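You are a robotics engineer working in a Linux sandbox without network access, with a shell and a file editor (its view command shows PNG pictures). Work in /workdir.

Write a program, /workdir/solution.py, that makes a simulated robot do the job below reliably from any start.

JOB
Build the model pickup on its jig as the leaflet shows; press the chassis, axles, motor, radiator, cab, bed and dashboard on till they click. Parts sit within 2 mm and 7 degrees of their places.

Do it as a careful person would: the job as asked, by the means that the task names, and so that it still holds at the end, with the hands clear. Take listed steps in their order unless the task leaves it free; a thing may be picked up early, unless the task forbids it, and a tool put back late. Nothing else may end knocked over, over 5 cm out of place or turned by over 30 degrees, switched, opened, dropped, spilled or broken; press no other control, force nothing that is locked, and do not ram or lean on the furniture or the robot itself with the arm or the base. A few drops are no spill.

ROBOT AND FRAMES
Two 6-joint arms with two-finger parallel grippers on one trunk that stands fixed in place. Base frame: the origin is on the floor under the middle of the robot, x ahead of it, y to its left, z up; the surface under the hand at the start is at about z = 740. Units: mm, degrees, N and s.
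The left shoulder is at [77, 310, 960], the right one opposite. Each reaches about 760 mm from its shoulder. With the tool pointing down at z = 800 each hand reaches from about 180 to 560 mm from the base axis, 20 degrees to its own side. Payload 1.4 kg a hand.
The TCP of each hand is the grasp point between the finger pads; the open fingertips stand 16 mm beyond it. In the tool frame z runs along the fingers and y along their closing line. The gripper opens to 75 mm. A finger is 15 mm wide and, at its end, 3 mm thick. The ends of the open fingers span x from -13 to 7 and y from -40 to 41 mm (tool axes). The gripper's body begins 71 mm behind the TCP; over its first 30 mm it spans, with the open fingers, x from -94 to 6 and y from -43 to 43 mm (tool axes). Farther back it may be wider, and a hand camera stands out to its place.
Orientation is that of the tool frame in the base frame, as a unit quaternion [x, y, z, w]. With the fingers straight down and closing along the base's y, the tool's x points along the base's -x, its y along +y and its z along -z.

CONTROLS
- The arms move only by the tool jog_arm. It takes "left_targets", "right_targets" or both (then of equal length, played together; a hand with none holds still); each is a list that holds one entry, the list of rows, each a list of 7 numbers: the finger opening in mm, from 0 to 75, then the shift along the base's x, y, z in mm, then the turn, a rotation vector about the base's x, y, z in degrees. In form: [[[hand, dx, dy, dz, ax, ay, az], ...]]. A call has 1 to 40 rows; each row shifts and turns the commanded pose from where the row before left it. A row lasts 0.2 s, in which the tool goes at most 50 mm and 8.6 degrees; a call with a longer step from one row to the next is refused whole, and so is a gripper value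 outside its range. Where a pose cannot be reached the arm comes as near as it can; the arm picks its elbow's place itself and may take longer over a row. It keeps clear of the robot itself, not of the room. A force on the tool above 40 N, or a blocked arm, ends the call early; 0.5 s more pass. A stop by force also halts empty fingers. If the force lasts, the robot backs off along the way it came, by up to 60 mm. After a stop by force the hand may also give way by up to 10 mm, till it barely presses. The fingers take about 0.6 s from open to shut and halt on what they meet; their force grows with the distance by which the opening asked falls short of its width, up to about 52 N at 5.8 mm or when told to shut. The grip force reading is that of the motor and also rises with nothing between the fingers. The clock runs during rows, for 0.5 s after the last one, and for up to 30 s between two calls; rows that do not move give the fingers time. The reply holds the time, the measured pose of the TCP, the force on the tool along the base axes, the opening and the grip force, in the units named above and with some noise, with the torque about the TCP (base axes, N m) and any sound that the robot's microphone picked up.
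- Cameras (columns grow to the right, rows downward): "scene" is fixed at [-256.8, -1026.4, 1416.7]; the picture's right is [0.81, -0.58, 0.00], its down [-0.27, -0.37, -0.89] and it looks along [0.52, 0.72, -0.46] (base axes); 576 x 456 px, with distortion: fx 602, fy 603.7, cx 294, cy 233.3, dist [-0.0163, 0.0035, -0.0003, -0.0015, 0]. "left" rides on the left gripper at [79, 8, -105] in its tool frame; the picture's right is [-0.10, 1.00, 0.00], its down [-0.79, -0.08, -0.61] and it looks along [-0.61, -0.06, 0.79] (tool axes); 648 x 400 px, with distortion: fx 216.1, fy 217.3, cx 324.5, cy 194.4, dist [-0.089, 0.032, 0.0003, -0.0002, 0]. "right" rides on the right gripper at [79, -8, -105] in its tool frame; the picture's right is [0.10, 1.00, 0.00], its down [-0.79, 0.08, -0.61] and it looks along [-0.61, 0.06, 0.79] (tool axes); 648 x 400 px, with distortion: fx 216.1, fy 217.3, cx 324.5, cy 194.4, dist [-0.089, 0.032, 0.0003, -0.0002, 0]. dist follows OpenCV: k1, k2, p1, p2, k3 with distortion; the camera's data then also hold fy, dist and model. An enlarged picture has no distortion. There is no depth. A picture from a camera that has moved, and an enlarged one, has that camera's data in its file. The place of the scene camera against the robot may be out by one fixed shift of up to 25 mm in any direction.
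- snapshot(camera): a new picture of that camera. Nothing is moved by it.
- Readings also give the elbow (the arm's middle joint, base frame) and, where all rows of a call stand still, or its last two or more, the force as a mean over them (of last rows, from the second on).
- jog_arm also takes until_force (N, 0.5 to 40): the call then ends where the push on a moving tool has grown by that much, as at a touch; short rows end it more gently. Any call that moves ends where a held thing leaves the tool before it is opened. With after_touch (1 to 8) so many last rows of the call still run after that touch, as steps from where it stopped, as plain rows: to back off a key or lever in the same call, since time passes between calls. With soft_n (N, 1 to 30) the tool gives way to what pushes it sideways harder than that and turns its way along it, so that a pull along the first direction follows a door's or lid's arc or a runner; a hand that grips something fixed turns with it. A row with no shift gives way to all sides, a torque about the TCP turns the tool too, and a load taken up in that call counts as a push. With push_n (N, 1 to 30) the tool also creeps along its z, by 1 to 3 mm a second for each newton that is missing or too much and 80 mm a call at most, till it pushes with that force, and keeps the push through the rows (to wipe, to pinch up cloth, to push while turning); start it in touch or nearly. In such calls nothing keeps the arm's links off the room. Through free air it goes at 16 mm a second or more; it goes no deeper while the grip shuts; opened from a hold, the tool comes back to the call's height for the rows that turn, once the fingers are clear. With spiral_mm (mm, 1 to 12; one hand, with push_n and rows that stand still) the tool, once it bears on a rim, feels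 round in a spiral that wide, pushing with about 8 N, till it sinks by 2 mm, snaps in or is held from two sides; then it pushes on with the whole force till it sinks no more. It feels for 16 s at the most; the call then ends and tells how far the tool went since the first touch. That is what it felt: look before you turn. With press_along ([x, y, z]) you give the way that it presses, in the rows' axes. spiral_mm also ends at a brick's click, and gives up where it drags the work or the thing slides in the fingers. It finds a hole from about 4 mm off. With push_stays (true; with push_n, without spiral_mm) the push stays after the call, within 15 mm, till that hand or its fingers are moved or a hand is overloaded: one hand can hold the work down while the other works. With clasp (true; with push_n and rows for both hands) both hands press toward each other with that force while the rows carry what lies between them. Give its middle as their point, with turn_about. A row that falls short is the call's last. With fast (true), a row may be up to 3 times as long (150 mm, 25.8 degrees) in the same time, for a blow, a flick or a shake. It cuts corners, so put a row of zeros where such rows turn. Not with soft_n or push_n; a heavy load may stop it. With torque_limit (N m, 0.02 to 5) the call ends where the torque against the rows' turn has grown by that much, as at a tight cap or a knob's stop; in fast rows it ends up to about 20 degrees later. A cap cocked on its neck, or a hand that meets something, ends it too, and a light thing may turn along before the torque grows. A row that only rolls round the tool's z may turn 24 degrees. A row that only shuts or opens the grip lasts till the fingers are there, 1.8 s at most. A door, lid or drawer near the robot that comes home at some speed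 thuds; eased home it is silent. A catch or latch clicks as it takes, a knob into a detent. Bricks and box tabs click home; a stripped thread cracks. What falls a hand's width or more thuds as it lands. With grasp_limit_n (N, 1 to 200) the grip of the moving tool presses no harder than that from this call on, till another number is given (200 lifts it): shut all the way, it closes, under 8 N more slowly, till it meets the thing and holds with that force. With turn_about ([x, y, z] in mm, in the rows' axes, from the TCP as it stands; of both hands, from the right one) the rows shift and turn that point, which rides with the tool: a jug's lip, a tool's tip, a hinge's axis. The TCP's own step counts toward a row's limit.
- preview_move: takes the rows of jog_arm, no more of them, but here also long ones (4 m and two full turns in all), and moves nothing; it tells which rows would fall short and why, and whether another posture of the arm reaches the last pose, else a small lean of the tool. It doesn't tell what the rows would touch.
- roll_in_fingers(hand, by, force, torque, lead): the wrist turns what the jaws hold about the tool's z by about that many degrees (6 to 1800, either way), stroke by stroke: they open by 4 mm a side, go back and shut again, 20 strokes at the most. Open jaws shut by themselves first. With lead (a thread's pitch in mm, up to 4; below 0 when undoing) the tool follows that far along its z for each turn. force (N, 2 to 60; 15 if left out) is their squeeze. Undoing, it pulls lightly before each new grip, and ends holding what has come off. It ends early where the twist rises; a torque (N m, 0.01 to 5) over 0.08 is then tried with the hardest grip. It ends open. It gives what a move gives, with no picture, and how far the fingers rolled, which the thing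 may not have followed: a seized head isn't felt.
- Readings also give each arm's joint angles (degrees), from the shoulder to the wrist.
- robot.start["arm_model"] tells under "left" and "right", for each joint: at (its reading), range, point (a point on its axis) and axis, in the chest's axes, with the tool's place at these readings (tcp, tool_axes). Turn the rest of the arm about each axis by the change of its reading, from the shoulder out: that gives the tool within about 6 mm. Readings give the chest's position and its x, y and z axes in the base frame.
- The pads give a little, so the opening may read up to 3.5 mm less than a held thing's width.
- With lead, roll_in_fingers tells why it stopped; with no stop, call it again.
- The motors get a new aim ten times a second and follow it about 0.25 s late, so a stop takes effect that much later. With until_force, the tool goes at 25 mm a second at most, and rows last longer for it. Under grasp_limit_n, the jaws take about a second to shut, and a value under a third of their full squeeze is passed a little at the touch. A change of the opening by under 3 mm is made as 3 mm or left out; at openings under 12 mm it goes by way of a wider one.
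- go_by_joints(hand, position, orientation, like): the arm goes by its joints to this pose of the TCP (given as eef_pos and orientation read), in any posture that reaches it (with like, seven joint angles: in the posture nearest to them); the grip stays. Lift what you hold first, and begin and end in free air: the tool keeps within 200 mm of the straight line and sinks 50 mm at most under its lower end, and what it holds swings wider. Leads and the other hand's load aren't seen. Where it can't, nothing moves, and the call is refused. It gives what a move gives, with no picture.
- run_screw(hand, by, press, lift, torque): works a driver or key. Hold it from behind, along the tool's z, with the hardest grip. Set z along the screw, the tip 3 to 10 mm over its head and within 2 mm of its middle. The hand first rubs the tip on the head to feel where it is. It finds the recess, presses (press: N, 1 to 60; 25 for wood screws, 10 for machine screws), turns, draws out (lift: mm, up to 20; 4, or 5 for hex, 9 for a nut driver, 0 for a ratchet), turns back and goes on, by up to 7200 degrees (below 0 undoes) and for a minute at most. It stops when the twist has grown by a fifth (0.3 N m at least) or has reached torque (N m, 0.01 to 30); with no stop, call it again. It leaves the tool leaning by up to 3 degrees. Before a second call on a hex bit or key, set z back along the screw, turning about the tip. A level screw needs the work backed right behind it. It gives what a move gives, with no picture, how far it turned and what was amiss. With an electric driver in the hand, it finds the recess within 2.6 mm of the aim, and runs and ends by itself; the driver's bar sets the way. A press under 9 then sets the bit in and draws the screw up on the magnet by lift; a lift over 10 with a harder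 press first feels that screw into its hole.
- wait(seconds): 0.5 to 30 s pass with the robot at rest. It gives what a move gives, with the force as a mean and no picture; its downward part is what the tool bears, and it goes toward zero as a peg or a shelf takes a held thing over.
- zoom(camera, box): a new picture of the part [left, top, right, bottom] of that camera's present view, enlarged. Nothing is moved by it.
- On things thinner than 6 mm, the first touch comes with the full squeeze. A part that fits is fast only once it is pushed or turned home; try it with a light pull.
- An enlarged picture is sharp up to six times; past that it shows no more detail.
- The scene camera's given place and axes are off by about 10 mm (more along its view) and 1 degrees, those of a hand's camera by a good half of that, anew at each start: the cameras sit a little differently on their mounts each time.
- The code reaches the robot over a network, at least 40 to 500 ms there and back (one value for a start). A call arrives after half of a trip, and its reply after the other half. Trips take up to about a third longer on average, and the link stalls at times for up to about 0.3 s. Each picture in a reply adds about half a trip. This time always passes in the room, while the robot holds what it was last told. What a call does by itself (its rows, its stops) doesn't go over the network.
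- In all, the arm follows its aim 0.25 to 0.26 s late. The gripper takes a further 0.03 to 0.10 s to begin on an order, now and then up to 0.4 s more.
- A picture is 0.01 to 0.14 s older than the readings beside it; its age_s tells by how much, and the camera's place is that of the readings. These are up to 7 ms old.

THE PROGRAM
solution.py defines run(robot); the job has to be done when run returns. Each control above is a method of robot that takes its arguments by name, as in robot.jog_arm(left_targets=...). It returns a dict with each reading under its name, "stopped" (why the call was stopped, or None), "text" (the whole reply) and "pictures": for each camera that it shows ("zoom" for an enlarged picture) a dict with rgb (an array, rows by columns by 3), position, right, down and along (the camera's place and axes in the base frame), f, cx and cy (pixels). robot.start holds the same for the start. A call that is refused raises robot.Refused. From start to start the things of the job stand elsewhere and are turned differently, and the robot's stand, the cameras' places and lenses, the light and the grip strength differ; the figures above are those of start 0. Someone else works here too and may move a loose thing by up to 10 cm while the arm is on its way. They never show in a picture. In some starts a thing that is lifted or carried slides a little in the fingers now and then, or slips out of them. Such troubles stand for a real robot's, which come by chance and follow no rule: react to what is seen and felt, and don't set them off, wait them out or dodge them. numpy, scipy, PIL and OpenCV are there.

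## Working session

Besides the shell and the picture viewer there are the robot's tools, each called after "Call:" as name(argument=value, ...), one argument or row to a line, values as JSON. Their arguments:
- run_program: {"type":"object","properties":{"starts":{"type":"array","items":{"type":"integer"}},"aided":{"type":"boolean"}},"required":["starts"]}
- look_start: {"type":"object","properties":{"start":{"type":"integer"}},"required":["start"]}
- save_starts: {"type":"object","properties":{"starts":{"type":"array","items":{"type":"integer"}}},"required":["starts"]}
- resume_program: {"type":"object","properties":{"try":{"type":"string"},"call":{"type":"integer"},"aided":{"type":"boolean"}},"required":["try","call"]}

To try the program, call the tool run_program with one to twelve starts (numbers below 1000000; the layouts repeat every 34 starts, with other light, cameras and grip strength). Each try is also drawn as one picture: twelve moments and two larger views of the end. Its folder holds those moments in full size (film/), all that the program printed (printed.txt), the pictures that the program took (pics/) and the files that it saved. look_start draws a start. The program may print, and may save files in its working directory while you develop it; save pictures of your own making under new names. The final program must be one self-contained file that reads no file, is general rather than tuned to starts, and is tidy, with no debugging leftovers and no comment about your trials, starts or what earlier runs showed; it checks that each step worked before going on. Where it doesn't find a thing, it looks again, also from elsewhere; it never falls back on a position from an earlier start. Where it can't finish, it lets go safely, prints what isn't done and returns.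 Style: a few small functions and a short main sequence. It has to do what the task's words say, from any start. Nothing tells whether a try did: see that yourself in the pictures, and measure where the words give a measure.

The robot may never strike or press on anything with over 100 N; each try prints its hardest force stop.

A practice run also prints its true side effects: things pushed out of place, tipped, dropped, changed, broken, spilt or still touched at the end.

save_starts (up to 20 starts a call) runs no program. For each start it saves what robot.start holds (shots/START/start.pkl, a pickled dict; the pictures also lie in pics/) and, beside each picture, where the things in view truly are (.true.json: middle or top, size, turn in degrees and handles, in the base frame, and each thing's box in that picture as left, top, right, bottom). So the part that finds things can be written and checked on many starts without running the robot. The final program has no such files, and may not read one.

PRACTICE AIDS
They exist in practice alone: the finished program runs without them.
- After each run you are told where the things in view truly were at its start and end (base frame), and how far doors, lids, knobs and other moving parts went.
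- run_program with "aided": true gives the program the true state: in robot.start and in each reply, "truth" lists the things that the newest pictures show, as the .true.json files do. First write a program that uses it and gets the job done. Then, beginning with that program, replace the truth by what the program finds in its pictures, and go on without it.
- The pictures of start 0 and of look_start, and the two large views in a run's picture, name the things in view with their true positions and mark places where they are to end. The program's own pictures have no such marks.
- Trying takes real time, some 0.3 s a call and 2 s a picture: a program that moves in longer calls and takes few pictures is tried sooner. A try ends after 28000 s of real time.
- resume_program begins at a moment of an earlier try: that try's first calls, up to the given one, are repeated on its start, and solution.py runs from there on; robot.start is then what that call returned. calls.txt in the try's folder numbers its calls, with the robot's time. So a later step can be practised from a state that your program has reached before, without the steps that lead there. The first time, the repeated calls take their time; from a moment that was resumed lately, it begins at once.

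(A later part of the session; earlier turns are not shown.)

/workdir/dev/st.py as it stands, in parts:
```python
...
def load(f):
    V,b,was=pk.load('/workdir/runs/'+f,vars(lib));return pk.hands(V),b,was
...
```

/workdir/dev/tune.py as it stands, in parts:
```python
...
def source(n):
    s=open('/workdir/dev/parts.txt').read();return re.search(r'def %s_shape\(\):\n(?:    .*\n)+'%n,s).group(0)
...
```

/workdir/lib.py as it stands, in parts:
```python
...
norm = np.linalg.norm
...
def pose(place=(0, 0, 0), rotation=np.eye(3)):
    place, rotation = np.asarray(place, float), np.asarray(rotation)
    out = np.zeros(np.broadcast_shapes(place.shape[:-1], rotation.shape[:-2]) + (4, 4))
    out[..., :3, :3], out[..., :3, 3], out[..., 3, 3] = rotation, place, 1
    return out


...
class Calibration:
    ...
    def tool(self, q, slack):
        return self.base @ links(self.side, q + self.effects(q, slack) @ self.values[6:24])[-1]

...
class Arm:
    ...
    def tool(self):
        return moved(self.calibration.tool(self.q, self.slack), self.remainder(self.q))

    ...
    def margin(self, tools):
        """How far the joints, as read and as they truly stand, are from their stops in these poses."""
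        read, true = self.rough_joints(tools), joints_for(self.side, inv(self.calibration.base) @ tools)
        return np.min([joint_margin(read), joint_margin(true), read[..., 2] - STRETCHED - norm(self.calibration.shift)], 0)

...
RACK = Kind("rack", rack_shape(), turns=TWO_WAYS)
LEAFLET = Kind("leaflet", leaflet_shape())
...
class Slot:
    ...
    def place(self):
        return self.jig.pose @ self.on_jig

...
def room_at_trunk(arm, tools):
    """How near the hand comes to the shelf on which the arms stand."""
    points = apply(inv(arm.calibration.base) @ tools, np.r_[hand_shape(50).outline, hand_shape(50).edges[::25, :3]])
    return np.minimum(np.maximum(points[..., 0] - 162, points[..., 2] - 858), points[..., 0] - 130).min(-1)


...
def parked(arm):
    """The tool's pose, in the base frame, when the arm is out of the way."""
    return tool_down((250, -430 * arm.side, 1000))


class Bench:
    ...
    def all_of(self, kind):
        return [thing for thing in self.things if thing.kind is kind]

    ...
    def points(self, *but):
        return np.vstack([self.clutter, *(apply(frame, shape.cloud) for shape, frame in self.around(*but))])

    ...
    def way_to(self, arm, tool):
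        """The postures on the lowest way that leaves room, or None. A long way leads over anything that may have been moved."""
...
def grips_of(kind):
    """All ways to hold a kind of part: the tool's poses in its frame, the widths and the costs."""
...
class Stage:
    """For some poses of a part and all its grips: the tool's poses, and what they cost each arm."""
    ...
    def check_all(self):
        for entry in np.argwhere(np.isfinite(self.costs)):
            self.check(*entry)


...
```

```bash
cd /workdir && export OMP_NUM_THREADS=1 OPENBLAS_NUM_THREADS=1; cat > dev/pw.py <<'E'
"""offline: costs of the grips for the next slot. usage: pw.py run/sNNNN.pkl [x y z of part]"""
import sys,time;sys.path[:0]=['/workdir','/workdir/dev']
import lib,pk
from lib import *
np.set_printoptions(precision=1,suppress=True,linewidth=200)
def describe(T): return '%d/%d'%(round(np.degrees(np.arctan2(-T[1,0],-T[0,0]))),round(np.degrees(np.arccos(-T[2,2].clip(-1,1)))))
def state(f):
    b,slots,n,_=pk.load('/workdir/runs/'+f,vars(lib));b.slots=slots;b.suspects=getattr(b,'suspects',[])
    slot=next(s for s in slots if s.part is None);part=min((t for t in b.all_of(slot.kind) if not t.built_in),key=lambda t:norm(t.middle-slot.place[:3,3]));return b,slot,part
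def told(m): return 'NONE' if m is None else '%s w%.1f o%s %s>%s %s m%.0f,%.0f'%(m.arm.name,m.width,[round(o-m.width) for o in m.openings],describe(m.source@m.grip),describe(m.target@m.grip),'last' if m.last else 'regrip %s'%m.target[:2,3],m.arm.margin(m.source@m.grip),m.arm.margin(m.target@m.grip))
if __name__=='__main__':
    b,slot,part=state(sys.argv[1]);kind=part.kind;points=b.points(part);print(part.middle,slot.place[:3,3],b.arms[0].calibration.base[:3,3],[ (t.kind.name,t.middle) for t in b.things if t.kind in(LEAFLET,RACK)])
    grips=kind.turns[:,None]@grips_of(kind)[0]
    for name,S in(('start',Stage(b,kind,points,part.pose@grips)),('goal',Stage(b,kind,points,slot.place@grips,way=slot.way,care=2))):
        c0=S.costs.copy();S.check_all();print(name)
        for g in range(len(S.grips)):
            if S.grips[g][0,1]<0: continue
            print(' grip',g,S.grips[g][:3,2],S.grips[g][:3,3],'c%.1f'%grips_of(kind)[2][g],*['%s %s raw %.1f now %.1f |'%(b.arms[a].name,describe(S.tools[c0[:,a,g].argmin(),g]),c0[:,a,g].min(),S.costs[:,a,g].min()) for a in(0,1)]) if np.isfinite(c0[:,:,g]).any() and S.grips[g][2,2]>-2 else 0
E
python dev/pw.py 044_start41/s0543.pkl | cut -c1-170 | head -80
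```

```text
[284.1 301.   27.3] [257.7 -87.4  47.4] [-321.7   36.8 -750.9] [('leaflet', array([415.6,  -1.5, 131.2])), ('rack', array([216.4, 300.2,   5.9]))]
start
 grip 120 [ 0.  -0.9 -0.5] [-0.  15.7  7.9] c2.3 right -1/59 raw inf now inf | left -1/59 raw 5.9 now 11.2 |
 grip 121 [ 0.  -0.9 -0.5] [-0.  13.5  6.6] c1.3 right -1/59 raw inf now inf | left -1/59 raw 5.9 now inf |
 grip 122 [ 0.  -0.9 -0.5] [-0.  11.3  5.4] c0.9 right -1/59 raw inf now inf | left -1/59 raw 5.9 now inf |
 grip 123 [ 0.  -0.9 -0.5] [-0.   7.4  3.1] c0.8 right -1/59 raw inf now inf | left -1/59 raw 5.9 now inf |
 grip 124 [ 0.  -0.9 -0.5] [-0.   3.1  0.6] c0.8 right -1/59 raw inf now inf | left -1/59 raw 5.9 now inf |
 grip 130 [ 0.  -0.8 -0.6] [-0.  14.  10.5] c2.3 right -1/49 raw inf now inf | left -1/49 raw 3.4 now 3.6 |
 grip 131 [ 0.  -0.8 -0.6] [-0.  12.1  8.9] c1.3 right -1/49 raw inf now inf | left -1/49 raw 3.4 now 3.6 |
 grip 132 [ 0.  -0.8 -0.6] [-0.  10.2  7.3] c0.9 right -1/49 raw inf now inf | left -1/49 raw 3.4 now 3.6 |
 grip 133 [ 0.  -0.8 -0.6] [-0.   6.8  4.4] c0.8 right -1/49 raw inf now inf | left -1/49 raw 3.4 now 4.0 |
 grip 134 [ 0.  -0.8 -0.6] [-0.   2.9  1.2] c0.8 right -1/49 raw inf now inf | left -1/49 raw 3.4 now 7.1 |
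 grip 140 [ 0.  -0.6 -0.8] [-0.  12.  12.8] c2.5 right -1/39 raw inf now inf | left -1/39 raw 1.9 now 2.0 |
 grip 141 [ 0.  -0.6 -0.8] [-0.  10.4 10.8] c1.4 right -1/39 raw inf now inf | left -1/39 raw 1.9 now 2.0 |
 grip 142 [ 0.  -0.6 -0.8] [-0.   8.8  8.9] c0.9 right -1/39 raw inf now inf | left -1/39 raw 1.9 now 2.0 |
 grip 143 [ 0.  -0.6 -0.8] [-0.   5.9  5.5] c0.8 right -1/39 raw inf now inf | left -1/39 raw 1.9 now 2.5 |
 grip 144 [ 0.  -0.6 -0.8] [-0.   2.7  1.7] c0.8 right -1/39 raw inf now inf | left -1/39 raw 1.9 now 7.4 |
 grip 150 [ 0.  -0.5 -0.9] [-0.   9.6 14.7] c2.5 right -1/29 raw inf now inf | left -1/29 raw 0.9 now 1.0 |
 grip 151 [ 0.  -0.5 -0.9] [-0.   8.4 12.5] c1.3 right -1/29 raw inf now inf | left -1/29 raw 0.9 now 1.0 |
 grip 152 [ 0.  -0.5 -0.9] [-0.   7.1 10.3] c0.9 right -1/29 raw inf now inf | left -1/29 raw 0.9 now 1.0 |
 grip 153 [ 0.  -0.5 -0.9] [-0.   4.9  6.4] c0.8 right -1/29 raw inf now inf | left -1/29 raw 0.9 now 1.6 |
 grip 154 [ 0.  -0.5 -0.9] [-0.   2.4  2.1] c0.8 right -1/29 raw inf now inf | left -1/29 raw 0.9 now inf |
 grip 160 [ 0.  -0.3 -0.9] [-0.   6.9 16.1] c2.3 right -1/19 raw inf now inf | left 4/24 raw 1.2 now 1.3 |
 grip 161 [ 0.  -0.3 -0.9] [-0.   6.1 13.8] c1.2 right -1/19 raw inf now inf | left 4/24 raw 1.2 now 1.5 |
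 grip 162 [ 0.  -0.3 -0.9] [-0.   5.2 11.4] c1.0 right -1/19 raw inf now inf | left 4/24 raw 1.3 now 1.6 |
 grip 163 [ 0.  -0.3 -0.9] [-0.   3.7  7.2] c0.8 right -1/19 raw inf now inf | left 4/24 raw 1.4 now 2.1 |
 grip 164 [ 0.  -0.3 -0.9] [-0.   2.   2.5] c0.8 right -1/19 raw inf now inf | left 4/24 raw 1.5 now 7.3 |
 grip 300 [-0.   0.9  0.5] [  0.  -15.7  -7.9] c1.9 right 179/121 raw inf now inf | left -1/59 raw 5.9 now 11.2 |
 grip 301 [-0.   0.9  0.5] [  0.  -13.5  -6.6] c1.2 right 179/121 raw inf now inf | left -1/59 raw 5.9 now inf |
 grip 302 [-0.   0.9  0.5] [  0.  -11.3  -5.4] c0.9 right 179/121 raw inf now inf | left -1/59 raw 5.9 now inf |
 grip 303 [-0.   0.9  0.5] [ 0.  -7.4 -3.1] c0.8 right 179/121 raw inf now inf | left -1/59 raw 5.9 now inf |
 grip 304 [-0.   0.9  0.5] [ 0.  -3.1 -0.6] c0.8 right 179/121 raw inf now inf | left -1/59 raw 5.9 now inf |
 grip 310 [-0.   0.8  0.6] [  0.  -14.  -10.5] c2.3 right 179/131 raw inf now inf | left -1/49 raw 3.4 now 3.6 |
 grip 311 [-0.   0.8  0.6] [  0.  -12.1  -8.9] c1.2 right 179/131 raw inf now inf | left -1/49 raw 3.4 now 3.6 |
 grip 312 [-0.   0.8  0.6] [  0.  -10.2  -7.3] c0.9 right 179/131 raw inf now inf | left -1/49 raw 3.4 now 3.6 |
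 grip 313 [-0.   0.8  0.6] [ 0.  -6.8 -4.4] c0.8 right 179/131 raw inf now inf | left -1/49 raw 3.4 now 4.0 |
 grip 314 [-0.   0.8  0.6] [ 0.  -2.9 -1.2] c0.8 right 179/131 raw inf now inf | left -1/49 raw 3.4 now 7.1 |
 grip 320 [-0.   0.6  0.8] [  0.  -12.  -12.8] c1.9 right 179/141 raw inf now inf | left -1/39 raw 1.9 now 2.0 |
 grip 321 [-0.   0.6  0.8] [  0.  -10.4 -10.8] c1.2 right 179/141 raw inf now inf | left -1/39 raw 1.9 now 2.0 |
 grip 322 [-0.   0.6  0.8] [ 0.  -8.8 -8.9] c1.0 right 179/141 raw inf now inf | left -1/39 raw 1.9 now 2.0 |
 grip 323 [-0.   0.6  0.8] [ 0.  -5.9 -5.5] c0.8 right 179/141 raw inf now inf | left -1/39 raw 1.9 now 2.5 |
 grip 324 [-0.   0.6  0.8] [ 0.  -2.7 -1.7] c0.8 right 179/141 raw inf now inf | left -1/39 raw 1.9 now 7.4 |
 grip 330 [-0.   0.5  0.9] [  0.   -9.6 -14.7] c1.9 right 179/151 raw inf now inf | left -1/29 raw 0.9 now 1.0 |
 grip 331 [-0.   0.5  0.9] [  0.   -8.4 -12.5] c1.2 right 179/151 raw inf now inf | left -1/29 raw 0.9 now 1.0 |
 grip 332 [-0.   0.5  0.9] [  0.   -7.1 -10.3] c1.0 right 179/151 raw inf now inf | left -1/29 raw 0.9 now 1.0 |
 grip 333 [-0.   0.5  0.9] [ 0.  -4.9 -6.4] c0.8 right 179/151 raw inf now inf | left -1/29 raw 0.9 now 1.6 |
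 grip 334 [-0.   0.5  0.9] [ 0.  -2.4 -2.1] c0.8 right 179/151 raw inf now inf | left -1/29 raw 0.9 now inf |
 grip 340 [-0.   0.3  0.9] [  0.   -6.9 -16.1] c2.1 right 179/161 raw inf now inf | left 4/24 raw 1.2 now 1.3 |
 grip 341 [-0.   0.3  0.9] [  0.   -6.1 -13.8] c1.2 right 179/161 raw inf now inf | left 4/24 raw 1.2 now 1.5 |
 grip 342 [-0.   0.3  0.9] [  0.   -5.2 -11.4] c1.0 right 179/161 raw inf now inf | left 4/24 raw 1.3 now 1.6 |
 grip 343 [-0.   0.3  0.9] [ 0.  -3.7 -7.2] c0.8 right 179/161 raw inf now inf | left 4/24 raw 1.4 now 2.1 |
 grip 344 [-0.   0.3  0.9] [ 0.  -2.  -2.5] c0.8 right 179/161 raw inf now inf | left 4/24 raw 1.5 now 7.3 |
goal
 grip 34 [ 0.  -0.5  0.9] [-0.   0.6 -3.1] c0.8 right -180/150 raw inf now inf | left -153/64 raw 18.4 now inf |
 grip 40 [ 0.  -0.6  0.8] [ -0.   10.5 -14. ] c2.3 right -180/140 raw inf now inf | left -144/67 raw 19.7 now inf |
 grip 41 [ 0.  -0.6  0.8] [ -0.    8.9 -12.1] c1.3 right -180/140 raw inf now inf | left -144/67 raw 19.7 now inf |
 grip 42 [ 0.  -0.6  0.8] [ -0.    7.3 -10.2] c0.9 right -180/140 raw inf now inf | left -144/67 raw 19.7 now inf |
 grip 120 [ 0.  -0.9 -0.5] [-0.  15.7  7.9] c2.3 right 0/60 raw 12.2 now 12.3 | left 24/61 raw 13.1 now 17.4 |
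 grip 121 [ 0.  -0.9 -0.5] [-0.  13.5  6.6] c1.3 right 0/60 raw 12.2 now 12.3 | left 24/61 raw 13.2 now 18.7 |
 grip 122 [ 0.  -0.9 -0.5] [-0.  11.3  5.4] c0.9 right 0/60 raw 12.2 now 12.3 | left 24/61 raw 13.3 now 18.8 |
 grip 123 [ 0.  -0.9 -0.5] [-0.   7.4  3.1] c0.8 right 0/60 raw 12.2 now 12.3 | left 24/61 raw 13.8 now 19.2 |
 grip 124 [ 0.  -0.9 -0.5] [-0.   3.1  0.6] c0.8 right 0/60 raw 12.2 now 12.4 | left 24/61 raw 15.1 now inf |
 grip 130 [ 0.  -0.8 -0.6] [-0.  14.  10.5] c2.3 right 0/50 raw 7.1 now 7.3 | left 31/56 raw 10.1 now inf |
 grip 131 [ 0.  -0.8 -0.6] [-0.  12.1  8.9] c1.3 right 0/50 raw 7.1 now 7.3 | left 31/56 raw 10.1 now inf |
 grip 132 [ 0.  -0.8 -0.6] [-0.  10.2  7.3] c0.9 right 0/50 raw 7.1 now 7.3 | left 31/56 raw 10.1 now inf |
 grip 133 [ 0.  -0.8 -0.6] [-0.   6.8  4.4] c0.8 right 0/50 raw 7.1 now 7.3 | left 31/56 raw 10.2 now inf |
 grip 134 [ 0.  -0.8 -0.6] [-0.   2.9  1.2] c0.8 right 0/50 raw 7.1 now 7.3 | left 31/56 raw 10.4 now inf |
 grip 140 [ 0.  -0.6 -0.8] [-0.  12.  12.8] c2.5 right 0/40 raw 3.9 now 4.0 | left 31/57 raw 10.6 now inf |
 grip 141 [ 0.  -0.6 -0.8] [-0.  10.4 10.8] c1.4 right 0/40 raw 3.9 now 4.0 | left 31/57 raw 10.6 now inf |
 grip 142 [ 0.  -0.6 -0.8] [-0.   8.8  8.9] c0.9 right 0/40 raw 3.9 now 4.0 | left 31/57 raw 10.6 now inf |
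 grip 143 [ 0.  -0.6 -0.8] [-0.   5.9  5.5] c0.8 right 0/40 raw 3.9 now 4.0 | left 31/57 raw 10.7 now inf |
 grip 144 [ 0.  -0.6 -0.8] [-0.   2.7  1.7] c0.8 right 0/40 raw 3.9 now 4.0 | left 31/57 raw 10.8 now inf |
 grip 150 [ 0.  -0.5 -0.9] [-0.   9.6 14.7] c2.5 right 0/30 raw 1.9 now 2.1 | left 27/64 raw 15.2 now inf |
 grip 151 [ 0.  -0.5 -0.9] [-0.   8.4 12.5] c1.3 right 0/30 raw 2.0 now 2.1 | left 27/64 raw 15.2 now inf |
 grip 152 [ 0.  -0.5 -0.9] [-0.   7.1 10.3] c0.9 right 0/30 raw 2.0 now 2.1 | left 27/64 raw 15.3 now inf |
 grip 153 [ 0.  -0.5 -0.9] [-0.   4.9  6.4] c0.8 right 0/30 raw 2.0 now 2.1 | left 27/64 raw 15.4 now inf |
 grip 154 [ 0.  -0.5 -0.9] [-0.   2.4  2.1] c0.8 right 0/30 raw 2.0 now 2.2 | left 27/64 raw 15.8 now inf |
 grip 160 [ 0.  -0.3 -0.9] [-0.   6.9 16.1] c2.3 right -10/36 raw 3.2 now 3.4 | left 0/20 raw inf now inf |
 grip 161 [ 0.  -0.3 -0.9] [-0.   6.1 13.8] c1.2 right -10/36 raw 3.3 now 3.4 | left 0/20 raw inf now inf |
 grip 162 [ 0.  -0.3 -0.9] [-0.   5.2 11.4] c1.0 right -10/36 raw 3.3 now 3.5 | left 0/20 raw inf now inf |
```

```bash
cd /workdir && grep -H "plan wheel" runs/04[0-4]_*/log.txt | sed 's#runs/##; s#/log.txt:  plan wheel##' | awk '{k=$1; $1=""; a[k]=a[k] " |" $0} END{for(k in a) print k a[k]}' | sed 's/w46.0 //g' | sort | cut -c1-420
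```

```text
040_start38 | left o[14, 14] 0/11>0/10 last m49,26 1.0s | left o[14, 14] 0/20>10/36 last m58,44 1.0s | left o[14, 14] 0/20>10/36 last m60,27 0.7s | left o[14, 14] -1/20>-90/20 regrip [60. 90.] m41,60 25.5s | right o[14, 14] 90/20>-1/20 last m59,40 0.4s
040_start41 | left o[14, 14] 0/10>0/10 last m43,20 0.6s | left o[14, 14] 0/30>9/33 last m64,41 0.5s | left o[14, 14] 0/20>11/36 last m68,28 0.6s | left o[14, 14] 0/20>0/20 regrip [75. 60.] m22,58 18.3s | right o[14, 14] 1/30>0/30 last m64,37 0.5s
040_start44 | left o[14, 14] 0/0>0/0 last m42,24 0.7s | left o[14, 14] 0/10>3/18 last m50,30 0.8s | left o[14, 14] 1/20>5/25 last m43,14 0.6s | left o[14, 8] 0/30>16/41 last m67,27 0.8s
040_start48 | left o[14, 14] 0/0>0/0 last m48,44 1.1s | left o[14, 14] 0/0>0/0 last m43,33 0.6s | left o[14, 14] 0/1>0/0 last m54,27 0.4s | left o[14, 14] 0/10>3/18 last m52,45 0.3s
040_start51 | left o[14, 14] 0/0>0/0 last m50,38 0.8s | left o[14, 14] -1/10>0/10 last m59,41 0.8s | left o[14, 14] 0/0>0/15 last m50,23 0.6s | left o[14, 14] -1/20>5/25 last m63,24 0.8s
042_start36 | left o[14, 14] 0/10>0/10 last m40,28 0.8s | left o[14, 14] 0/30>0/30 last m59,32 0.5s | left o[14, 14] 0/20>5/25 last m67,14 0.3s | left o[14, 8] 0/50>17/52 last m70,32 2.7s
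042_start41 | left o[14, 14] 0/10>0/10 last m42,19 0.6s | left o[14, 14] 0/0>2/15 last m32,16 1.0s | left o[14, 14] 0/30>10/33 last m63,43 0.6s | right o[14, 14] 0/10>2/10 last m55,32 0.4s | left o[14, 3] -1/41>24/48 last m64,28 21.2s
042_start42 | left o[14, 14] 0/0>0/0 last m34,26 1.1s | left o[14, 14] 0/20>0/20 last m62,39 0.5s | left o[14, 14] 0/10>3/18 last m57,23 0.3s | left o[14, 8] 0/30>16/41 last m65,45 0.9s
042_start44 | left o[14, 14] 0/0>0/0 last m42,24 1.5s | left o[14, 14] 0/10>3/18 last m51,28 0.9s | left o[14, 14] 0/20>5/25 last m43,12 1.3s | left o[14, 8] 0/30>16/41 last m66,26 0.8s
042_start51 | left o[14, 14] 0/0>0/0 last m50,38 1.0s | left o[14, 14] 0/10>0/10 last m59,40 0.9s | left o[14, 14] 1/0>0/15 last m51,23 0.6s | left o[14, 14] 0/20>5/25 last m63,25 0.7s
044_start35 | left o[14, 14] 0/0>0/0 last m34,20 1.0s | left o[14, 14] 0/20>5/25 last m61,45 0.5s | left o[14, 14] 0/20>5/25 last m55,25 0.2s | left o[14, 8] -1/31>16/41 last m68,32 0.6s
044_start36 | left o[14, 14] 0/10>0/10 last m40,28 0.6s | left o[14, 14] 0/30>0/30 last m59,32 0.4s | left o[14, 14] 0/20>5/25 last m67,14 0.3s | left o[14, 8] 0/50>17/52 last m71,32 5.2s | right o[14, 14] 22/33>-9/33 last m13,42 0.4s
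044_start37 | left o[14, 14] 0/10>0/10 last m48,22 0.7s | left o[14, 14] 0/20>10/36 last m56,40 0.8s | left o[14, 14] 0/20>10/36 last m59,22 0.9s | left o[14, 14] 1/40>-60/22 regrip [ 28.1 168.3] m73,15 38.3s | right o[14, 3] -60/30>24/61 last m14,45 35.4s | right o[14, 14] -109/40>-1/50 last m47,52 0.4s
044_start39 | left o[14, 14] 0/10>0/10 last m50,28 0.7s | left o[14, 14] -1/20>5/25 last m60,30 0.3s | left o[14, 14] -1/20>10/36 last m57,29 0.9s | NONE 34.9s | left o[14, 5] -1/40>23/48 last m70,25 4.1s | left o[14, 5] -1/40>23/48 last m70,25 4.5s
044_start41 | left o[14, 14] 0/10>0/10 last m42,19 0.7s | left o[14, 14] 0/30>9/33 last m63,39 0.4s | left o[14, 14] 0/20>11/36 last m67,26 0.5s | left o[14, 3] 1/60>24/61 last m50,31 31.5s
044_start42 | left o[14, 14] 0/0>0/0 last m34,26 0.7s | left o[14, 14] 0/20>0/20 last m62,38 0.5s | left o[14, 14] 0/10>3/18 last m57,22 0.7s | left o[14, 8] 0/30>16/41 last m65,44 0.7s
```

```bash
cd /workdir && for s in 044_start36 044_start39; do echo == $s; sed -n '/^STEP 6/,/^STEP 7/p' runs/$s/log.txt | grep -v "^      [0-9]" | cut -c1-200 | head -42; done
```

```text
== 044_start36
STEP 6 wheel call 610 clock 748 real 486
  inspect 50 wheel True q0.87 [279.1 301.7  27.1] up1.00  [-4.9  0.7  0.1  0.1 -1.6  0.9] 2 views 9s 
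  plan wheel left w46.0 o[14, 8] 0/50>17/52 last m71,32 5.2s
    fit 51 pick q0.88 [ 0.3 -0.1  0.1 -0.   0.3 -0.1] 
    creep pick 1 [ 0.  -0.2  0.8] True
    fit 52 see_load q0.88 [ 0.2  0.4  0.1  0.   0.2 -0. ] 
    picked 636 gap 44.7 held [0.1 0.4 0.3 0.  0.4 0. ]
    fit 53 see_load qnan [0. 0. 0. 0. 0. 0.] UNSURE
    fit 54 see_truck qnan [ 0.8  1.1 -0.   0.   0.   0.2] at slot [1.2 1.3] UNSURE
    creep enter 1 [ 0.7 -0.2 -0.1] True
    creep enter 7 [-0.7  0.4 -0.3] True
    push enter 660 F0:16.4/4(0.9,1.4) F2:13.7/-1(-0.3,1.0) F2:13.6/4(-0.2,1.3) F2:13.6/5(-0.3,1.9) F2:13.7/11(-0.9,0.0) F2:13.4/2(-0.7,-0.9) F2:13.3/4(-1.1,-1.2) F2:12.5/7(1.8,2.3) F4:12.0/14(2.0,3.4)
    fit 55 enter qnan [0. 0. 0. 0. 0. 0.] UNSURE
    fit 56 see_load qnan [0. 0. 0. 0. 0. 0.] UNSURE
    fit 57 see_truck qnan [ 1.1  1.  -0.  -0.   0.   0. ] at slot [1.1 1.1] UNSURE
    creep enter 7 [-1.5  1.2 -1.7] True
    creep enter 4 [0.7 0.4 0.1] True
    push enter 686 F0:15.5/2(0.7,2.0) F2:11.8/2(-0.6,0.6) F2:10.6/9(2.0,5.5) F4:9.9/4(2.1,5.3) eased 10.7
    fit 58 enter qnan [0. 0. 0. 0. 0. 0.] UNSURE
    fit 59 see_load qnan [0. 0. 0. 0. 0. 0.] UNSURE
    fit 60 see_truck q0.44 [ 3.6 -0.9 -0.   0.  -0.   1.6] at slot [6.1 0.3] UNSURE
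    creep enter 1 [0.4 0.6 0.7] True
    creep enter 7 [-0.1 -0.8  2.4] True
    push enter 712 F0:16.3/4(-0.3,3.7) F2:6.1/4(-3.4,-1.7) F2:5.1/9(-1.1,2.5) F4:4.4/6(-1.6,3.2) eased 5.3
    fit 61 enter qnan [0. 0. 0. 0. 0. 0.] UNSURE
    fit 62 see_load qnan [0. 0. 0. 0. 0. 0.] UNSURE
    fit 63 see_truck q0.44 [ 4.6  2.  -0.   0.  -0.   1.6] at slot [6.9 3.2] UNSURE
    creep enter 2 [-0.6  0.4 -0.2] True
    creep enter 7 [-0.2 -0.1  0.5] True
    push enter 739 F0:15.6/1(1.5,1.1) F2:2.5/-1(-3.6,-5.3) F2:-1.9/4(-0.8,-5.2) F4:-3.3/-1(-0.9,-3.8) eased -2.2
    fit 64 enter qnan [0. 0. 0. 0. 0. 0.] UNSURE
    fit 65 see_load qnan [0. 0. 0. 0. 0. 0.] UNSURE
    fit 66 see_truck q0.33 [ 4.7  0.9 -0.   0.  -0.   1.7] at slot [7.3 2.3] UNSURE
    fit 67 see_load q0.87 [-0.2 -0.1  0.   0.2 -0.3  0. ] 
    creep set_down 1 [1.3 0.5 1. ] True
  MISHAP 753 the jig has moved ['carry', 'mount', 'see_truck']
    fit 68 find_truck q0.71 [-11.7  -3.4   0.    0.   -0.   -3.9] 
    fit 69 find_truck q0.41 [ 0.1 -4.5  0.  -0.  -0.   0.2] 
    fit 70 find_truck q0.52 [ 0.2 -5.8 -0.   0.  -0.   0.3] 
    fit 71 find_truck q0.34 [ 0.5 -4.6 -0.  -0.   0.  -0.1] 
    fit 72 find_truck q0.35 [ 0.4 -5.3  0.   0.  -0.   0.4] 
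    fit 73 find_truck q0.36 [-0.2 -5.6  0.   0.  -0.   0.1] 
== 044_start39
STEP 6 wheel call 489 clock 812 real 466
  inspect 40 wheel True q0.75 [279.2 301.5  27.7] up1.00  [-4.6  0.5  0.3  0.3 -1.1  0.2] 2 views 11s 
  plan wheel NONE 34.9s
  plan wheel left w46.0 o[14, 5] -1/40>23/48 last m70,25 4.1s
  inspect 41 seat True q0.75 [302.3 -90.6  17.2] up1.00  [-0.1  0.4 -0.4  0.4  0.3 -0.1] 2 views 12s 
  aside seat right w6.8 1/15>-1/15 [90.   3.3]
    fit 42 pick q0.64 [-0.2  0.2  0.  -0.2 -0.  -0.3] 
    creep pick 1 [ 0.1 -1.   0.4] True
    fit 43 see_load q0.68 [-0.2 -0.2 -0.2 -0.1  0.2  0.3] 
    picked 523 gap 5.3 held [ 0.2 -0.2  0.   0.   0.3 -0.2]
    fit 44 see_load q0.72 [ 0.7  0.1 -0.1  0.1  1.9  0.2] 
    creep set_down 1 [-0.7 -0.8 -0.3] True
  inspect 45 wheel True q0.71 [279.6 301.2  27.3] up1.00  [ 0.3 -0.3 -0.4  0.   0.   0.2] 2 views 10s 
  plan wheel left w46.0 o[14, 5] -1/40>23/48 last m70,25 4.5s
    fit 46 pick q0.84 [-0.   0.2 -0.2  0.   0.4 -0.4] 
    creep pick 3 [ 0.2 -0.   0.3] True
    fit 47 see_load q0.82 [ 0.1  0.7 -0.3  0.   0.2  0. ] 
    picked 564 gap 44.6 held [ 0.5  0.7 -0.4 -0.   0.2 -0. ]
    fit 48 see_load q0.80 [ 0.2 -0.1 -0.   0.   0.2 -0.1] UNSURE
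    fit 49 see_truck q0.59 [-1.   0.3  0.  -0.  -0.   0.8] at slot [0.3 0.9] UNSURE
    creep enter 2 [-1.4  0.3 -0.5] True
    creep enter 7 [-0.8  0.4 -3.2] True
    push enter 597 F0:16.9/3(-0.5,4.1) F2:14.1/4(-2.0,2.4) F2:13.9/5(-1.8,3.6) F2:13.6/1(-2.1,1.5) F2:4.9/-3(-0.6,-0.9) F2:-0.2/4(-0.9,-0.7) F4:-2.3/4(-1.2,-0.8) eased -2.0
    fit 50 enter q0.81 [-1.7 -0.7 -0.   0.   0.3 -0.2] UNSURE
    fit 51 see_truck q0.56 [-1.3 -0.  -0.   0.  -0.   0.1] at slot [-1.1  0.1] 
    fit 52 height_in q0.80 [ 1.4  0.  -0.8  0.2  0.5 -0.3] 
    likeliest 3 q0.71 (257,-87,47) up1.00 | q0.37 (254,-77,23) up1.00 | q0.28 (258,-102,25) up1.00 | q0.25 (271,-94,24) up1.00
  inspect 53 wheel True q0.71 [257.2 -87.2  47.1] up1.00 ASKEW [ 0.7  0.  -0.3 -1.4  0.2 -0.3] 3 views 10s 
STEP 7 motor call 625 clock 1073 real 629
STEP 6 wheel call 1526 clock 2615 real 1438
    fit 165 see_truck q0.74 [ 0.3  0.3 -0.   0.   0.   0.2] at slot [0.6 0.5] 
    fit 166 height_in q0.86 [ 0.3  0.5 -0.3 -0.   0.4  0.1] 
STEP 10 seat call 1529 clock 2615 real 1440
    fit 167 see_truck q0.72 [ 0.5  0.2  0.   0.  -0.  -0.2] at slot [0.4 0.2] 
    fit 168 height_in q0.79 [ 0.1 -0.3 -0.3 -0.4  0.5  0.9] 
STEP 11 seat call 1532 clock 2615 real 1442
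    fit 169 see_truck q0.68 [ 0.5  0.1  0.   0.  -0.  -0.2] at slot [0.4 0.1] 
    fit 170 height_in qnan [-0.2 -0.7  0.  -0.3  1.4  1.9] 
    likeliest 3 q0.68 (228,-28,67) up1.00 | q0.19 (261,-35,11) up0.06 | q0.13 (229,-27,67) up1.00 | q0.07 (262,-51,17) up1.00
  inspect 171 seat True q0.68 [229.  -28.6  67.9] up1.00 ASKEW [ 0.3  0.  -0.9 -0.1 -0.3 -0.4] 3 views 13s 
STEP 13 windshield call 1549 clock 2647 real 1457
    fit 172 see_truck q0.70 [-0.1 -0.   0.   0.  -0.   0.1] at slot [-0.1 -0. ] 
```

```bash
cd /workdir && grep -H "  plan " runs/04[0-4]_*/log.txt | sed 's#runs/##; s#/log.txt:  plan##' | python -c "
import sys,re
for l in sys.stdin:
    m=re.search(r'(-?\d+)/(\d+)>(-?\d+)/(\d+) (\w+)',l)
    if m and (int(m[4])>33 and 'wheel' not in l or int(m[2])>44 and 'wheel' not in l): print(l.rstrip()[:120])
"; sed -n '/^STEP 6/,/^STEP 7/p' runs/040_start38/log.txt | grep -v "^      [0-9]" | cut -c1-170 | head -24;  sed -n '/^STEP 6/,/^STEP 7/p' runs/044_start37/log.txt | grep -v "^      [0-9]" | cut -c1-170 | head -14
```

```text
040_start38 radiator right w35.6 o[14, 14] 108/50>-120/30 regrip [  28.  -213.5] m43,27 5.1s
040_start41 axle left w11.8 o[14, 5] 13/50>0/50 last m62,14 0.1s
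040_start41 radiator right w35.6 o[14, 14] 88/40>150/40 regrip [ 41.8 -43.1] m41,25 3.6s
040_start41 radiator right w9.1 o[14, 5] 67/40>0/40 last m42,28 0.2s
040_start44 radiator right w35.6 o[14, 8] 30/40>-120/40 regrip [ 178.1 -333.2] m49,36 3.3s
042_start36 chassis right w43.6 o[14, 14] 90/40>90/40 last m53,17 1.3s
042_start36 radiator right w35.6 o[14, 14] 120/40>150/38 regrip [29.8 75.1] m30,27 2.7s
042_start36 cab right w60.0 o[14, 14] -31/40>90/40 last m53,17 1.9s
042_start36 seat left w6.8 o[14, 14] -91/35>-4/35 last m66,15 1.2s
042_start36 seat right w6.8 o[14, 14] -6/45>-57/30 regrip [  72.2 -151.6] m25,24 9.4s
042_start41 axle left w11.8 o[14, 5] 13/50>0/50 last m63,8 4.4s
042_start41 radiator right w35.6 o[14, 14] 88/40>150/38 regrip [ 44.8 -44.9] m42,23 5.1s
042_start41 radiator right w35.6 o[14, 14] 85/40>150/38 regrip [ 44.8 -44.9] m44,23 6.2s
042_start41 radiator left w35.6 o[14, 14] -96/20>0/58 regrip [74.8 60. ] m29,47 4.4s
042_start41 seat left w22.0 o[14, 14] -88/39>-20/66 regrip [ 53.  326.2] m54,24 10.1s
042_start41 seat left w6.8 o[14, 14] 56/25>-6/43 regrip [90.  48.3] m26,57 7.9s
042_start42 axle left w11.8 o[14, 5] -95/40>0/40 last m13,65 1.8s
042_start42 radiator left w35.6 o[14, 14] -62/38>-120/38 regrip [ 59.9 149.8] m20,48 4.0s
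042_start44 radiator left w35.6 o[14, 14] -120/41>-120/38 regrip [134.9 209.8] m34,40 4.0s
042_start44 bed right w56.0 o[5, 3] -47/40>90/40 last m43,39 3.1s
042_start51 radiator right w35.6 o[14, 14] 30/39>-60/38 regrip [60.1 74.8] m34,17 4.6s
042_start51 radiator right w35.6 o[14, 14] 30/40>-60/38 regrip [60.1 74.8] m37,17 7.7s
044_start35 axle left w11.8 o[14, 5] 11/40>0/40 last m61,17 0.1s
044_start35 radiator left w35.6 o[14, 14] -116/40>-120/38 regrip [ 74.9 164.8] m29,41 6.3s
044_start35 seat left w6.8 o[14, 14] -111/45>-5/45 last m34,30 0.9s
044_start36 chassis right w43.6 o[14, 14] 90/40>90/40 last m53,18 1.0s
044_start36 radiator right w35.6 o[14, 14] 89/41>150/38 regrip [29.8 75.1] m59,27 3.3s
044_start36 cab right w60.0 o[14, 14] -31/40>90/40 last m54,19 1.9s
044_start36 seat left w6.8 o[14, 14] -92/35>-4/35 last m67,17 1.1s
044_start36 seat right w6.8 o[14, 14] -6/45>-56/39 regrip [  72.2 -151.6] m27,18 7.3s
044_start36 dashboard left w57.2 o[14, 14] -17/40>-91/40 last m61,12 0.5s
044_start36 windshield right w11.6 o[14, 3] 1/40>-1/40 last m29,35 0.9s
044_start36 tank right w38.0 o[14, 14] -40/39>89/40 last m34,28 1.9s
044_start36 windshield right w53.2 o[14, 14] 64/57>-30/21 regrip [36.7 26.1] m22,33 11.3s
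044_start36 windshield right w53.2 o[14, 14] 150/33>60/46 regrip [30. 45.] m34,49 8.4s
044_start37 axle left w11.8 o[14, 8] -90/40>0/40 last m12,60 1.0s
044_start37 radiator right w35.6 o[14, 14] 90/39>-60/38 regrip [60.1 89.8] m52,31 3.5s
044_start39 axle left w11.8 o[14, 5] -80/40>0/40 last m16,61 1.0s
044_start39 radiator left w35.6 o[14, 14] -66/38>-150/38 regrip [89.8 74.9] m39,32 4.3s
044_start42 axle left w11.8 o[14, 5] -95/40>0/40 last m12,65 1.0s
044_start42 radiator left w35.6 o[14, 14] -62/38>-120/38 regrip [ 59.9 149.8] m21,48 4.7s
044_start42 radiator left w35.6 o[14, 14] -100/39>-120/38 regrip [ 59.9 149.8] m27,49 4.2s
044_start42 seat right w22.0 o[14, 14] 61/37>120/36 regrip [ 118.4 -162.3] m53,45 11.0s
STEP 6 wheel call 449 clock 664 real 389
  inspect 40 wheel True q0.90 [279.5 301.7  27.6] up1.00 [-4.7  0.7 -0.1  0.5  0.6  0.1] 2 views 8s 
  plan wheel left w46.0 o[14, 14] -1/20>-90/20 regrip [60. 90.] m41,60 25.5s
    fit 41 pick q0.84 [ 0.  -0.1  0.1 -0.   0.2 -0.2] 
    creep pick 1 [-0.1  0.6  0.6] True
    fit 42 see_load q0.88 [ 0.3  0.2  0.  -0.  -0.3  0.1] 
    picked 470 gap 44.7 held [ 0.1  0.2  0.1 -0.  -0.1 -0.1]
    fit 43 see_load q0.90 [-0.  -0.1 -0.1  0.2 -0.   0. ] 
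    creep set_down 1 [-0.2 -0.8  0.5] True
  inspect 44 wheel True q0.74 [56.7 88.5 23.1] up1.00 [-3.4 -0.8  0.  -0.4  0.3 -0.2] 2 views 8s 
  plan wheel right w46.0 o[14, 14] 90/20>-1/20 last m59,40 0.4s
    fit 45 pick q0.84 [-0.   0.   0.1 -0.1 -0.   0. ] 
    creep pick 2 [ 0.1 -0.2 -0.6] True
    fit 46 see_load q0.81 [-0.6  0.2 -0.1  0.   0.  -0. ] 
    picked 500 gap 44.4 held [ 0.2  0.6 -0.3 -0.  -0.   0. ]
    fit 47 see_load q0.81 [ 0.1 -0.  -0.1  0.   0.  -0. ] 
    fit 48 see_truck q0.71 [-0.   0.3  0.  -0.  -0.   0.8] at slot [1.2 0.8] 
    creep enter 3 [-0.6  0.1  0.4] True
    creep enter 6 [-1.  -0.4  0.7] True
    push enter 523 F0:15.6/3(-0.5,2.0) F2:15.1/1(-0.4,2.6) F2:15.1/2(-0.6,2.1) F2:15.0/-1(-0.3,1.7) F2:5.5/1(-1.0,-0.7) F2:-0.5/5(-0.5,-0.6) F4:-2.4/-7(-0.4,-1.1)
    fit 49 see_truck q0.74 [-0.   0.  -0.   0.   0.  -0.3] at slot [-0.5 -0.2] 
    fit 50 height_in q0.83 [-0.1 -0.1 -0.2 -0.1  0.4 -0.4] 
STEP 7 motor call 528 clock 809 real 488
STEP 6 wheel call 492 clock 792 real 483
  inspect 48 wheel True q0.88 [279.1 301.9  27. ] up1.00  [-4.9  0.5  0.4 -0.3 -1.4  1.1] 2 views 10s 
  plan wheel left w46.0 o[14, 14] 1/40>-60/22 regrip [ 28.1 168.3] m73,15 38.3s
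    fit 49 pick q0.84 [ 0.3  0.1  0.1  0.   0.3 -0.2] 
    creep pick 2 [-0.6 -0.3 -0. ] True
    fit 50 see_load q0.83 [-0.1 -0.6 -0.3 -0.   0.2 -0. ] 
    picked 519 gap 45.0 held [ 0.2 -0.5  0.2  0.  -0.   0. ]
    fit 51 see_load q0.82 [ 0.   0.   0.4 -0.2 -0.1  0. ] 
    creep set_down 7 [-0.5  0.7  1.4] True
  inspect 52 wheel True q0.83 [ 28.5 163.4   8.3] up-0.00  [  1.6  -5.6   0.1  -0.6  -0.5 149.6] 2 views 7s 
  plan wheel right w46.0 o[14, 3] -60/30>24/61 last m14,45 35.4s
    fit 53 pick q0.77 [ 0.3 -0.1 -0.1  0.1  0.1  0. ] 
    creep pick 1 [ 1.  -0.2  0.1] True
    fit 54 see_load q0.83 [-0.9  1.2 -0.2 -0.3  0.1 -0.1] 
```

```bash
cd /workdir && export OMP_NUM_THREADS=1 OPENBLAS_NUM_THREADS=1; tail -22 runs/044_start41/log.txt | cut -c1-330; python - <<'E'
import sys;sys.path[:0]=['/workdir','/workdir/dev']
from pw import *
for f in('s0801','s0803','s0805','s0807'):
    b,slot,part=state('044_start41/%s.pkl'%f);a=b.arms[1]
    print(f,a.q,a.reading[:3,3],describe(a.reading),a.tool[:3,3],room_at_trunk(a,a.tool),a.reply['left_elbow'])
    way=b.way_to(a,a.calibration.base@parked(a));print(np.array(way))
E
grep -h "!!" runs/04[0-4]_*/log.txt | grep -i "body\|itself\|other arm" | cut -c1-260 | head -20
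```

```text
      782 creep rows 6 dt 2.0 aim [ 44.   69.2  54.   -2.3 118.8  33.5] lead [ 0.27 -0.91 -1.1   0.79  0.72  0.02] off [ -2.4   4.1 -16.4] F [ 4.9 -3.2 -2. ]
      783 creep rows 6 dt 1.9 aim [ 44.   69.2  54.   -2.4 118.7  33.4] lead [ 0.28 -1.06 -0.85  0.79  0.67 -0.02] off [ -1.8   3.8 -16.4] F [ 3.  -1.8 -1.7]
    push enter 788 F0:16.6/7(2.0,2.6) F2:13.1/4(-0.1,1.6) F2:11.2/8(2.5,5.9) F4:10.7/9(1.6,6.0) eased 11.9
    fit 73 enter qnan [0. 0. 0. 0. 0. 0.] 
    fit 74 see_load q0.85 [ 1.5 -0.1  0.2  0.  -1.3 -0.1] UNSURE
    creep set_down 3 [-0.   1.1 -0.3] True
  MISHAP 801 it does not go onto its pegs ['carry', 'mount']
  !! 802 jog_arm new left hand out of reach, approached as far as the arm can: row 1 (row 1: the arm would meet the robot's body; short by 31.0 mm and 0.0 degrees)
  !! 803 jog_arm new left hand out of reach, approached as far as the arm can: row 1 (row 1: the arm would meet the robot's body; short by 13.0 mm and 0.0 degrees)
  MISHAP 803 the arm has no free way ['find_truck', 'look_over', 'go_and_look', 'travel', 'park', 'travel']
  !! 804 jog_arm new left hand out of reach, approached as far as the arm can: row 1 (row 1: the arm would meet the robot's body; short by 37.0 mm and 0.0 degrees)
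  !! 805 jog_arm new left hand out of reach, approached as far as the arm can: row 1 (row 1: the arm would meet the robot's body; short by 12.0 mm and 0.0 degrees)
  MISHAP 805 the arm has no free way ['find_truck', 'look_over', 'go_and_look', 'travel', 'park', 'travel']
  !! 806 jog_arm new left hand out of reach, approached as far as the arm can: row 1 (row 1: the arm would meet the robot's body; short by 38.0 mm and 0.0 degrees)
  !! 807 jog_arm new left hand out of reach, approached as far as the arm can: row 1 (row 1: the arm would meet the robot's body; short by 12.0 mm and 0.0 degrees)
  MISHAP 807 the arm has no free way ['find_truck', 'look_over', 'go_and_look', 'travel', 'park', 'travel']
  !! 808 jog_arm new left hand out of reach, approached as far as the arm can: row 1 (row 1: the arm would meet the robot's body; short by 37.0 mm and 0.0 degrees)
  !! 809 jog_arm new left hand out of reach, approached as far as the arm can: row 1 (row 1: the arm would meet the robot's body; short by 13.0 mm and 0.0 degrees)
  MISHAP 809 the arm has no free way ['find_truck', 'look_over', 'go_and_look', 'travel', 'park', 'travel']
  !! 810 jog_arm new left hand out of reach, approached as far as the arm can: row 1 (row 1: the arm would meet the robot's body; short by 40.0 mm and 0.0 degrees)
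  !! 811 jog_arm new left hand out of reach, approached as far as the arm can: row 1 (row 1: the arm would meet the robot's body; short by 12.0 mm and 0.0 degrees)
END call 811 clock 1107 real 710 cpu 87 MB 544
s0801 [ 70.2  42.6 107.1  -0.4 143.5  54.9] [319.4 -90.7 786.7] 2/59 [-14.9 -45.3  37.5] -8.771946089333966 [127.1, 112.9, 1154.0]
[[ 70.1  36.5 106.1   6.5 143.4  54.7]
 [-29.7  -1.9 101.6  79.1  89.1 -30.7]]
s0803 [ 70.2  42.  107.1   0.1 143.5  54.8] [319.7 -90.5 790. ] 2/59 [-15.  -45.3  40.8] -8.719400035495681 [126.0, 115.0, 1155.9]
[[ 70.1  36.5 106.1   6.4 143.4  54.6]
 [-29.7  -1.9 101.6  79.1  89.1 -30.7]]
s0805 [ 70.2  42.  107.1   0.1 143.5  54.8] [319.6 -90.5 790. ] 2/59 [-15.  -45.3  40.8] -8.747267352842556 [126.0, 115.0, 1155.9]
[[ 70.1  36.5 106.1   6.5 143.4  54.7]
 [-29.7  -1.9 101.6  79.1  89.1 -30.7]]
s0807 [ 70.2  42.  107.2   0.1 143.5  54.8] [319.6 -90.4 790.1] 2/59 [-15.  -45.2  40.9] -8.773884291064405 [126.0, 115.0, 1155.9]
[[ 70.1  36.5 106.2   6.4 143.4  54.7]
 [-29.7  -1.9 101.6  79.1  89.1 -30.7]]
  !! 802 jog_arm new left hand out of reach, approached as far as the arm can: row 1 (row 1: the arm would meet the robot's body; short by 31.0 mm and 0.0 degrees)
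  !! 803 jog_arm new left hand out of reach, approached as far as the arm can: row 1 (row 1: the arm would meet the robot's body; short by 13.0 mm and 0.0 degrees)
  !! 804 jog_arm new left hand out of reach, approached as far as the arm can: row 1 (row 1: the arm would meet the robot's body; short by 37.0 mm and 0.0 degrees)
  !! 805 jog_arm new left hand out of reach, approached as far as the arm can: row 1 (row 1: the arm would meet the robot's body; short by 12.0 mm and 0.0 degrees)
  !! 806 jog_arm new left hand out of reach, approached as far as the arm can: row 1 (row 1: the arm would meet the robot's body; short by 38.0 mm and 0.0 degrees)
  !! 807 jog_arm new left hand out of reach, approached as far as the arm can: row 1 (row 1: the arm would meet the robot's body; short by 12.0 mm and 0.0 degrees)
  !! 808 jog_arm new left hand out of reach, approached as far as the arm can: row 1 (row 1: the arm would meet the robot's body; short by 37.0 mm and 0.0 degrees)
  !! 809 jog_arm new left hand out of reach, approached as far as the arm can: row 1 (row 1: the arm would meet the robot's body; short by 13.0 mm and 0.0 degrees)
  !! 810 jog_arm new left hand out of reach, approached as far as the arm can: row 1 (row 1: the arm would meet the robot's body; short by 40.0 mm and 0.0 degrees)
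  !! 811 jog_arm new left hand out of reach, approached as far as the arm can: row 1 (row 1: the arm would meet the robot's body; short by 12.0 mm and 0.0 degrees)
```

```bash
cd /workdir && grep -n -B3 -A6 "blocked" runs/044_start35/log.txt | cut -c1-300 | head -30; grep -n -B2 -A4 "blocked" runs/044_start37/log.txt | cut -c1-300 | head -20; grep -n -B32 "does not go" runs/044_start35/log.txt | grep -v "^[0-9]*-      [0-9]" | cut -c1-220
```

```text
37-    fit 15 see_truck q0.72 [-0.3  0.3  0.  -0.  -0.   0.2] at slot [0.1 0.3] 
38-    creep enter 5 [ 0.3 -0.2  0.9] True
39-    creep enter 2 [ 0.3 -0.   1.9] True
40:  !! 273 jog_arm new stopped in row 6 (left hand): the arm was blocked; the commanded pose is now the measured one
41:  !! 274 jog_arm new stopped in row 27 (left hand): the arm was blocked; the commanded pose is now the measured one
42:  !! 275 jog_arm new stopped in row 26 (left hand): the arm was blocked; the commanded pose is now the measured one
43:  !! 276 jog_arm new stopped in row 25 (left hand): the arm was blocked; the commanded pose is now the measured one
44-    push enter 277 F0:5.2/1(0.1,0.8) F7:0.4/7(-1.2,0.2) F10:-0.9/11(-1.8,0.8) F15:-2.3/17(-3.3,1.5) F20:5.1/-0(0.5,1.6) F25:5.5/-1(-1.1,0.9) F30:6.1/-1(-1.1,0.6) F34:6.9/0(-1.3,0.3) eased 3.5
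45-    fit 16 enter q0.53 [-0.2 -0.8  3.6 -0.  -1.1 -1.2] 
46-    fit 17 see_truck q0.73 [ 0.1  0.1  0.  -0.  -0.   0.2] at slot [0.4 0.1] 
47-    fit 18 height_in q0.63 [-0.1 -0.   1.2  0.2 -0.2 -0.9] 
48-    creep press_home 1 [0.4 0.  1. ] True
49-    push press_home 304 F0:0.1/1(1.7,0.2) F10:-0.4/13(0.7,1.0) F15:-1.2/16*(0.3,1.0) eased -0.6
34-    creep enter 1 [-0.1 -0.   0.7] True
35-    creep enter 1 [ 0.1 -0.5 -0.9] True
36:  !! 266 jog_arm new stopped in row 6 (left hand): the arm was blocked; the commanded pose is now the measured one
37:  !! 267 jog_arm new heard: snap | stopped in row 26 (left hand): the arm was blocked; the commanded pose is now the measured one
38-    push enter 268 F0:5.3/1(0.3,-0.2) F7:0.6/6(-2.1,0.6) F10:0.1/12(-2.6,0.7) F15:-1.4/16(-4.4,1.5) F20:-3.0/22(-6.8,3.3) F25:5.2/2(-0.2,1.2) F30:5.2/3*(-1.6,-0.8) eased -1.1
39-STEP 2 axle call 270 clock 448 real 302
40-  inspect 15 axle True q0.68 [315.8 247.4   4.9] up1.00  [-0.5  0.3 -0.3  0.6 -0.2 -0. ] 2 views 10s 
41-  plan axle left w11.8 o[14, 14] 1/20>-90/20 regrip [30. 30.] m17,62 6.2s
220-    fit 80 see_load q0.65 [ 0.2 -0.  -0.2  0.  -0.1 -0.1] 
221-    fit 81 see_truck q0.72 [ 0.  -0.1  0.  -0.  -0.   0. ] at slot [ 0.  -0.1] 
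222-    creep enter 2 [-0.3  0.2 -1. ] True
223-    creep enter 3 [ 0.2 -0.   0.2] True
224-    push enter 828 F0:6.9/2(0.7,-1.3) F5:6.8/7(0.2,-1.3) F5:6.9/8(0.1,-1.1) F5:7.0/7(0.1,-0.7) eased 11.0
225-    fit 82 see_load q0.63 [ 0.1 -0.1 -0.3  0.2 -0.  -0.1] 
226-    fit 83 see_truck q0.73 [ 0.1 -0.1 -0.   0.  -0.  -0.1] at slot [ 0.  -0.1] 
227-    creep enter 1 [-0.3 -0.6 -1.7] True
228-    creep enter 5 [-0.4 -0.3 -0.7] True
229-    push enter 845 F0:7.2/2(-0.5,-0.2) F5:6.7/8(-1.2,-0.8) F5:6.6/7(-1.2,-0.3) F5:6.6/8(-1.2,-0.2) eased 7.7
230-    fit 84 see_load q0.66 [ 0.1  0.   0.1 -0.1 -0.  -0. ] 
231-    fit 85 see_truck q0.73 [ 0.   0.   0.  -0.  -0.   0.1] at slot [ 0.1 -0. ] 
232-    creep enter 2 [0.7 0.3 1.8] True
233-    creep enter 3 [0.2 0.2 0.4] True
234-    push enter 861 F0:7.3/3(0.5,0.4) F5:6.4/7(-0.1,-0.5) F5:6.5/7(-0.1,-0.1) F5:6.5/7(-0.0,0.0) eased 7.3
235-    fit 86 see_load q0.65 [ 0.1 -0.1 -0.2  0.2 -0.  -0. ] 
236-    fit 87 see_truck q0.72 [ 0.   0.2  0.   0.  -0.  -0. ] at slot [0.  0.2] 
237-    creep enter 2 [-0.1 -0.3 -1.4] True
238-    creep enter 5 [ 0.3 -0.1 -1.1] True
239-    push enter 879 F0:6.8/1(0.4,-0.3) F5:6.6/5(-0.0,-1.3) F5:6.2/8(0.0,-0.8) F5:6.3/7(-0.1,-0.5) eased 7.0
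240-    fit 88 see_load q0.61 [ 0.1 -0.  -0.2  0.  -0.  -0. ] 
241-    fit 89 see_truck q0.72 [-0.  -0.  -0.  -0.  -0.  -0.1] at slot [-0. -0.] 
242-    creep enter 4 [ 0.5 -0.   1.9] True
243-    creep enter 1 [ 0.  -0.3 -0.1] True
244-    push enter 895 F0:6.8/2(0.8,-0.2) F5:6.2/6(0.1,-1.0) F5:6.2/7(0.2,-0.6) F5:6.4/6(0.3,-0.1) eased 6.7
245-    fit 90 see_load q0.67 [-0.  -0.   0.1  0.1  0.  -0. ] 
246-    fit 91 see_truck q0.73 [ 0.1  0.1 -0.   0.  -0.   0. ] at slot [0.2 0.1] 
247-    creep enter 2 [-0.2 -0.6  0.1] True
248-    creep enter 4 [-0.1 -0.   0.1] True
249-    push enter 912 F0:6.8/2(-0.4,0.3) F5:6.0/7(-1.0,-0.6) F5:6.2/8(-0.6,-0.3) F5:6.2/7(-0.5,-0.0) eased 6.8
250-    fit 92 see_load q0.68 [-0.1 -0.1  0.2  0.2 -0.1 -0. ] 
251-    creep set_down 1 [ 0.2 -0.2  0.5] True
252:  MISHAP 926 it does not go onto its pegs ['carry', 'mount']
```

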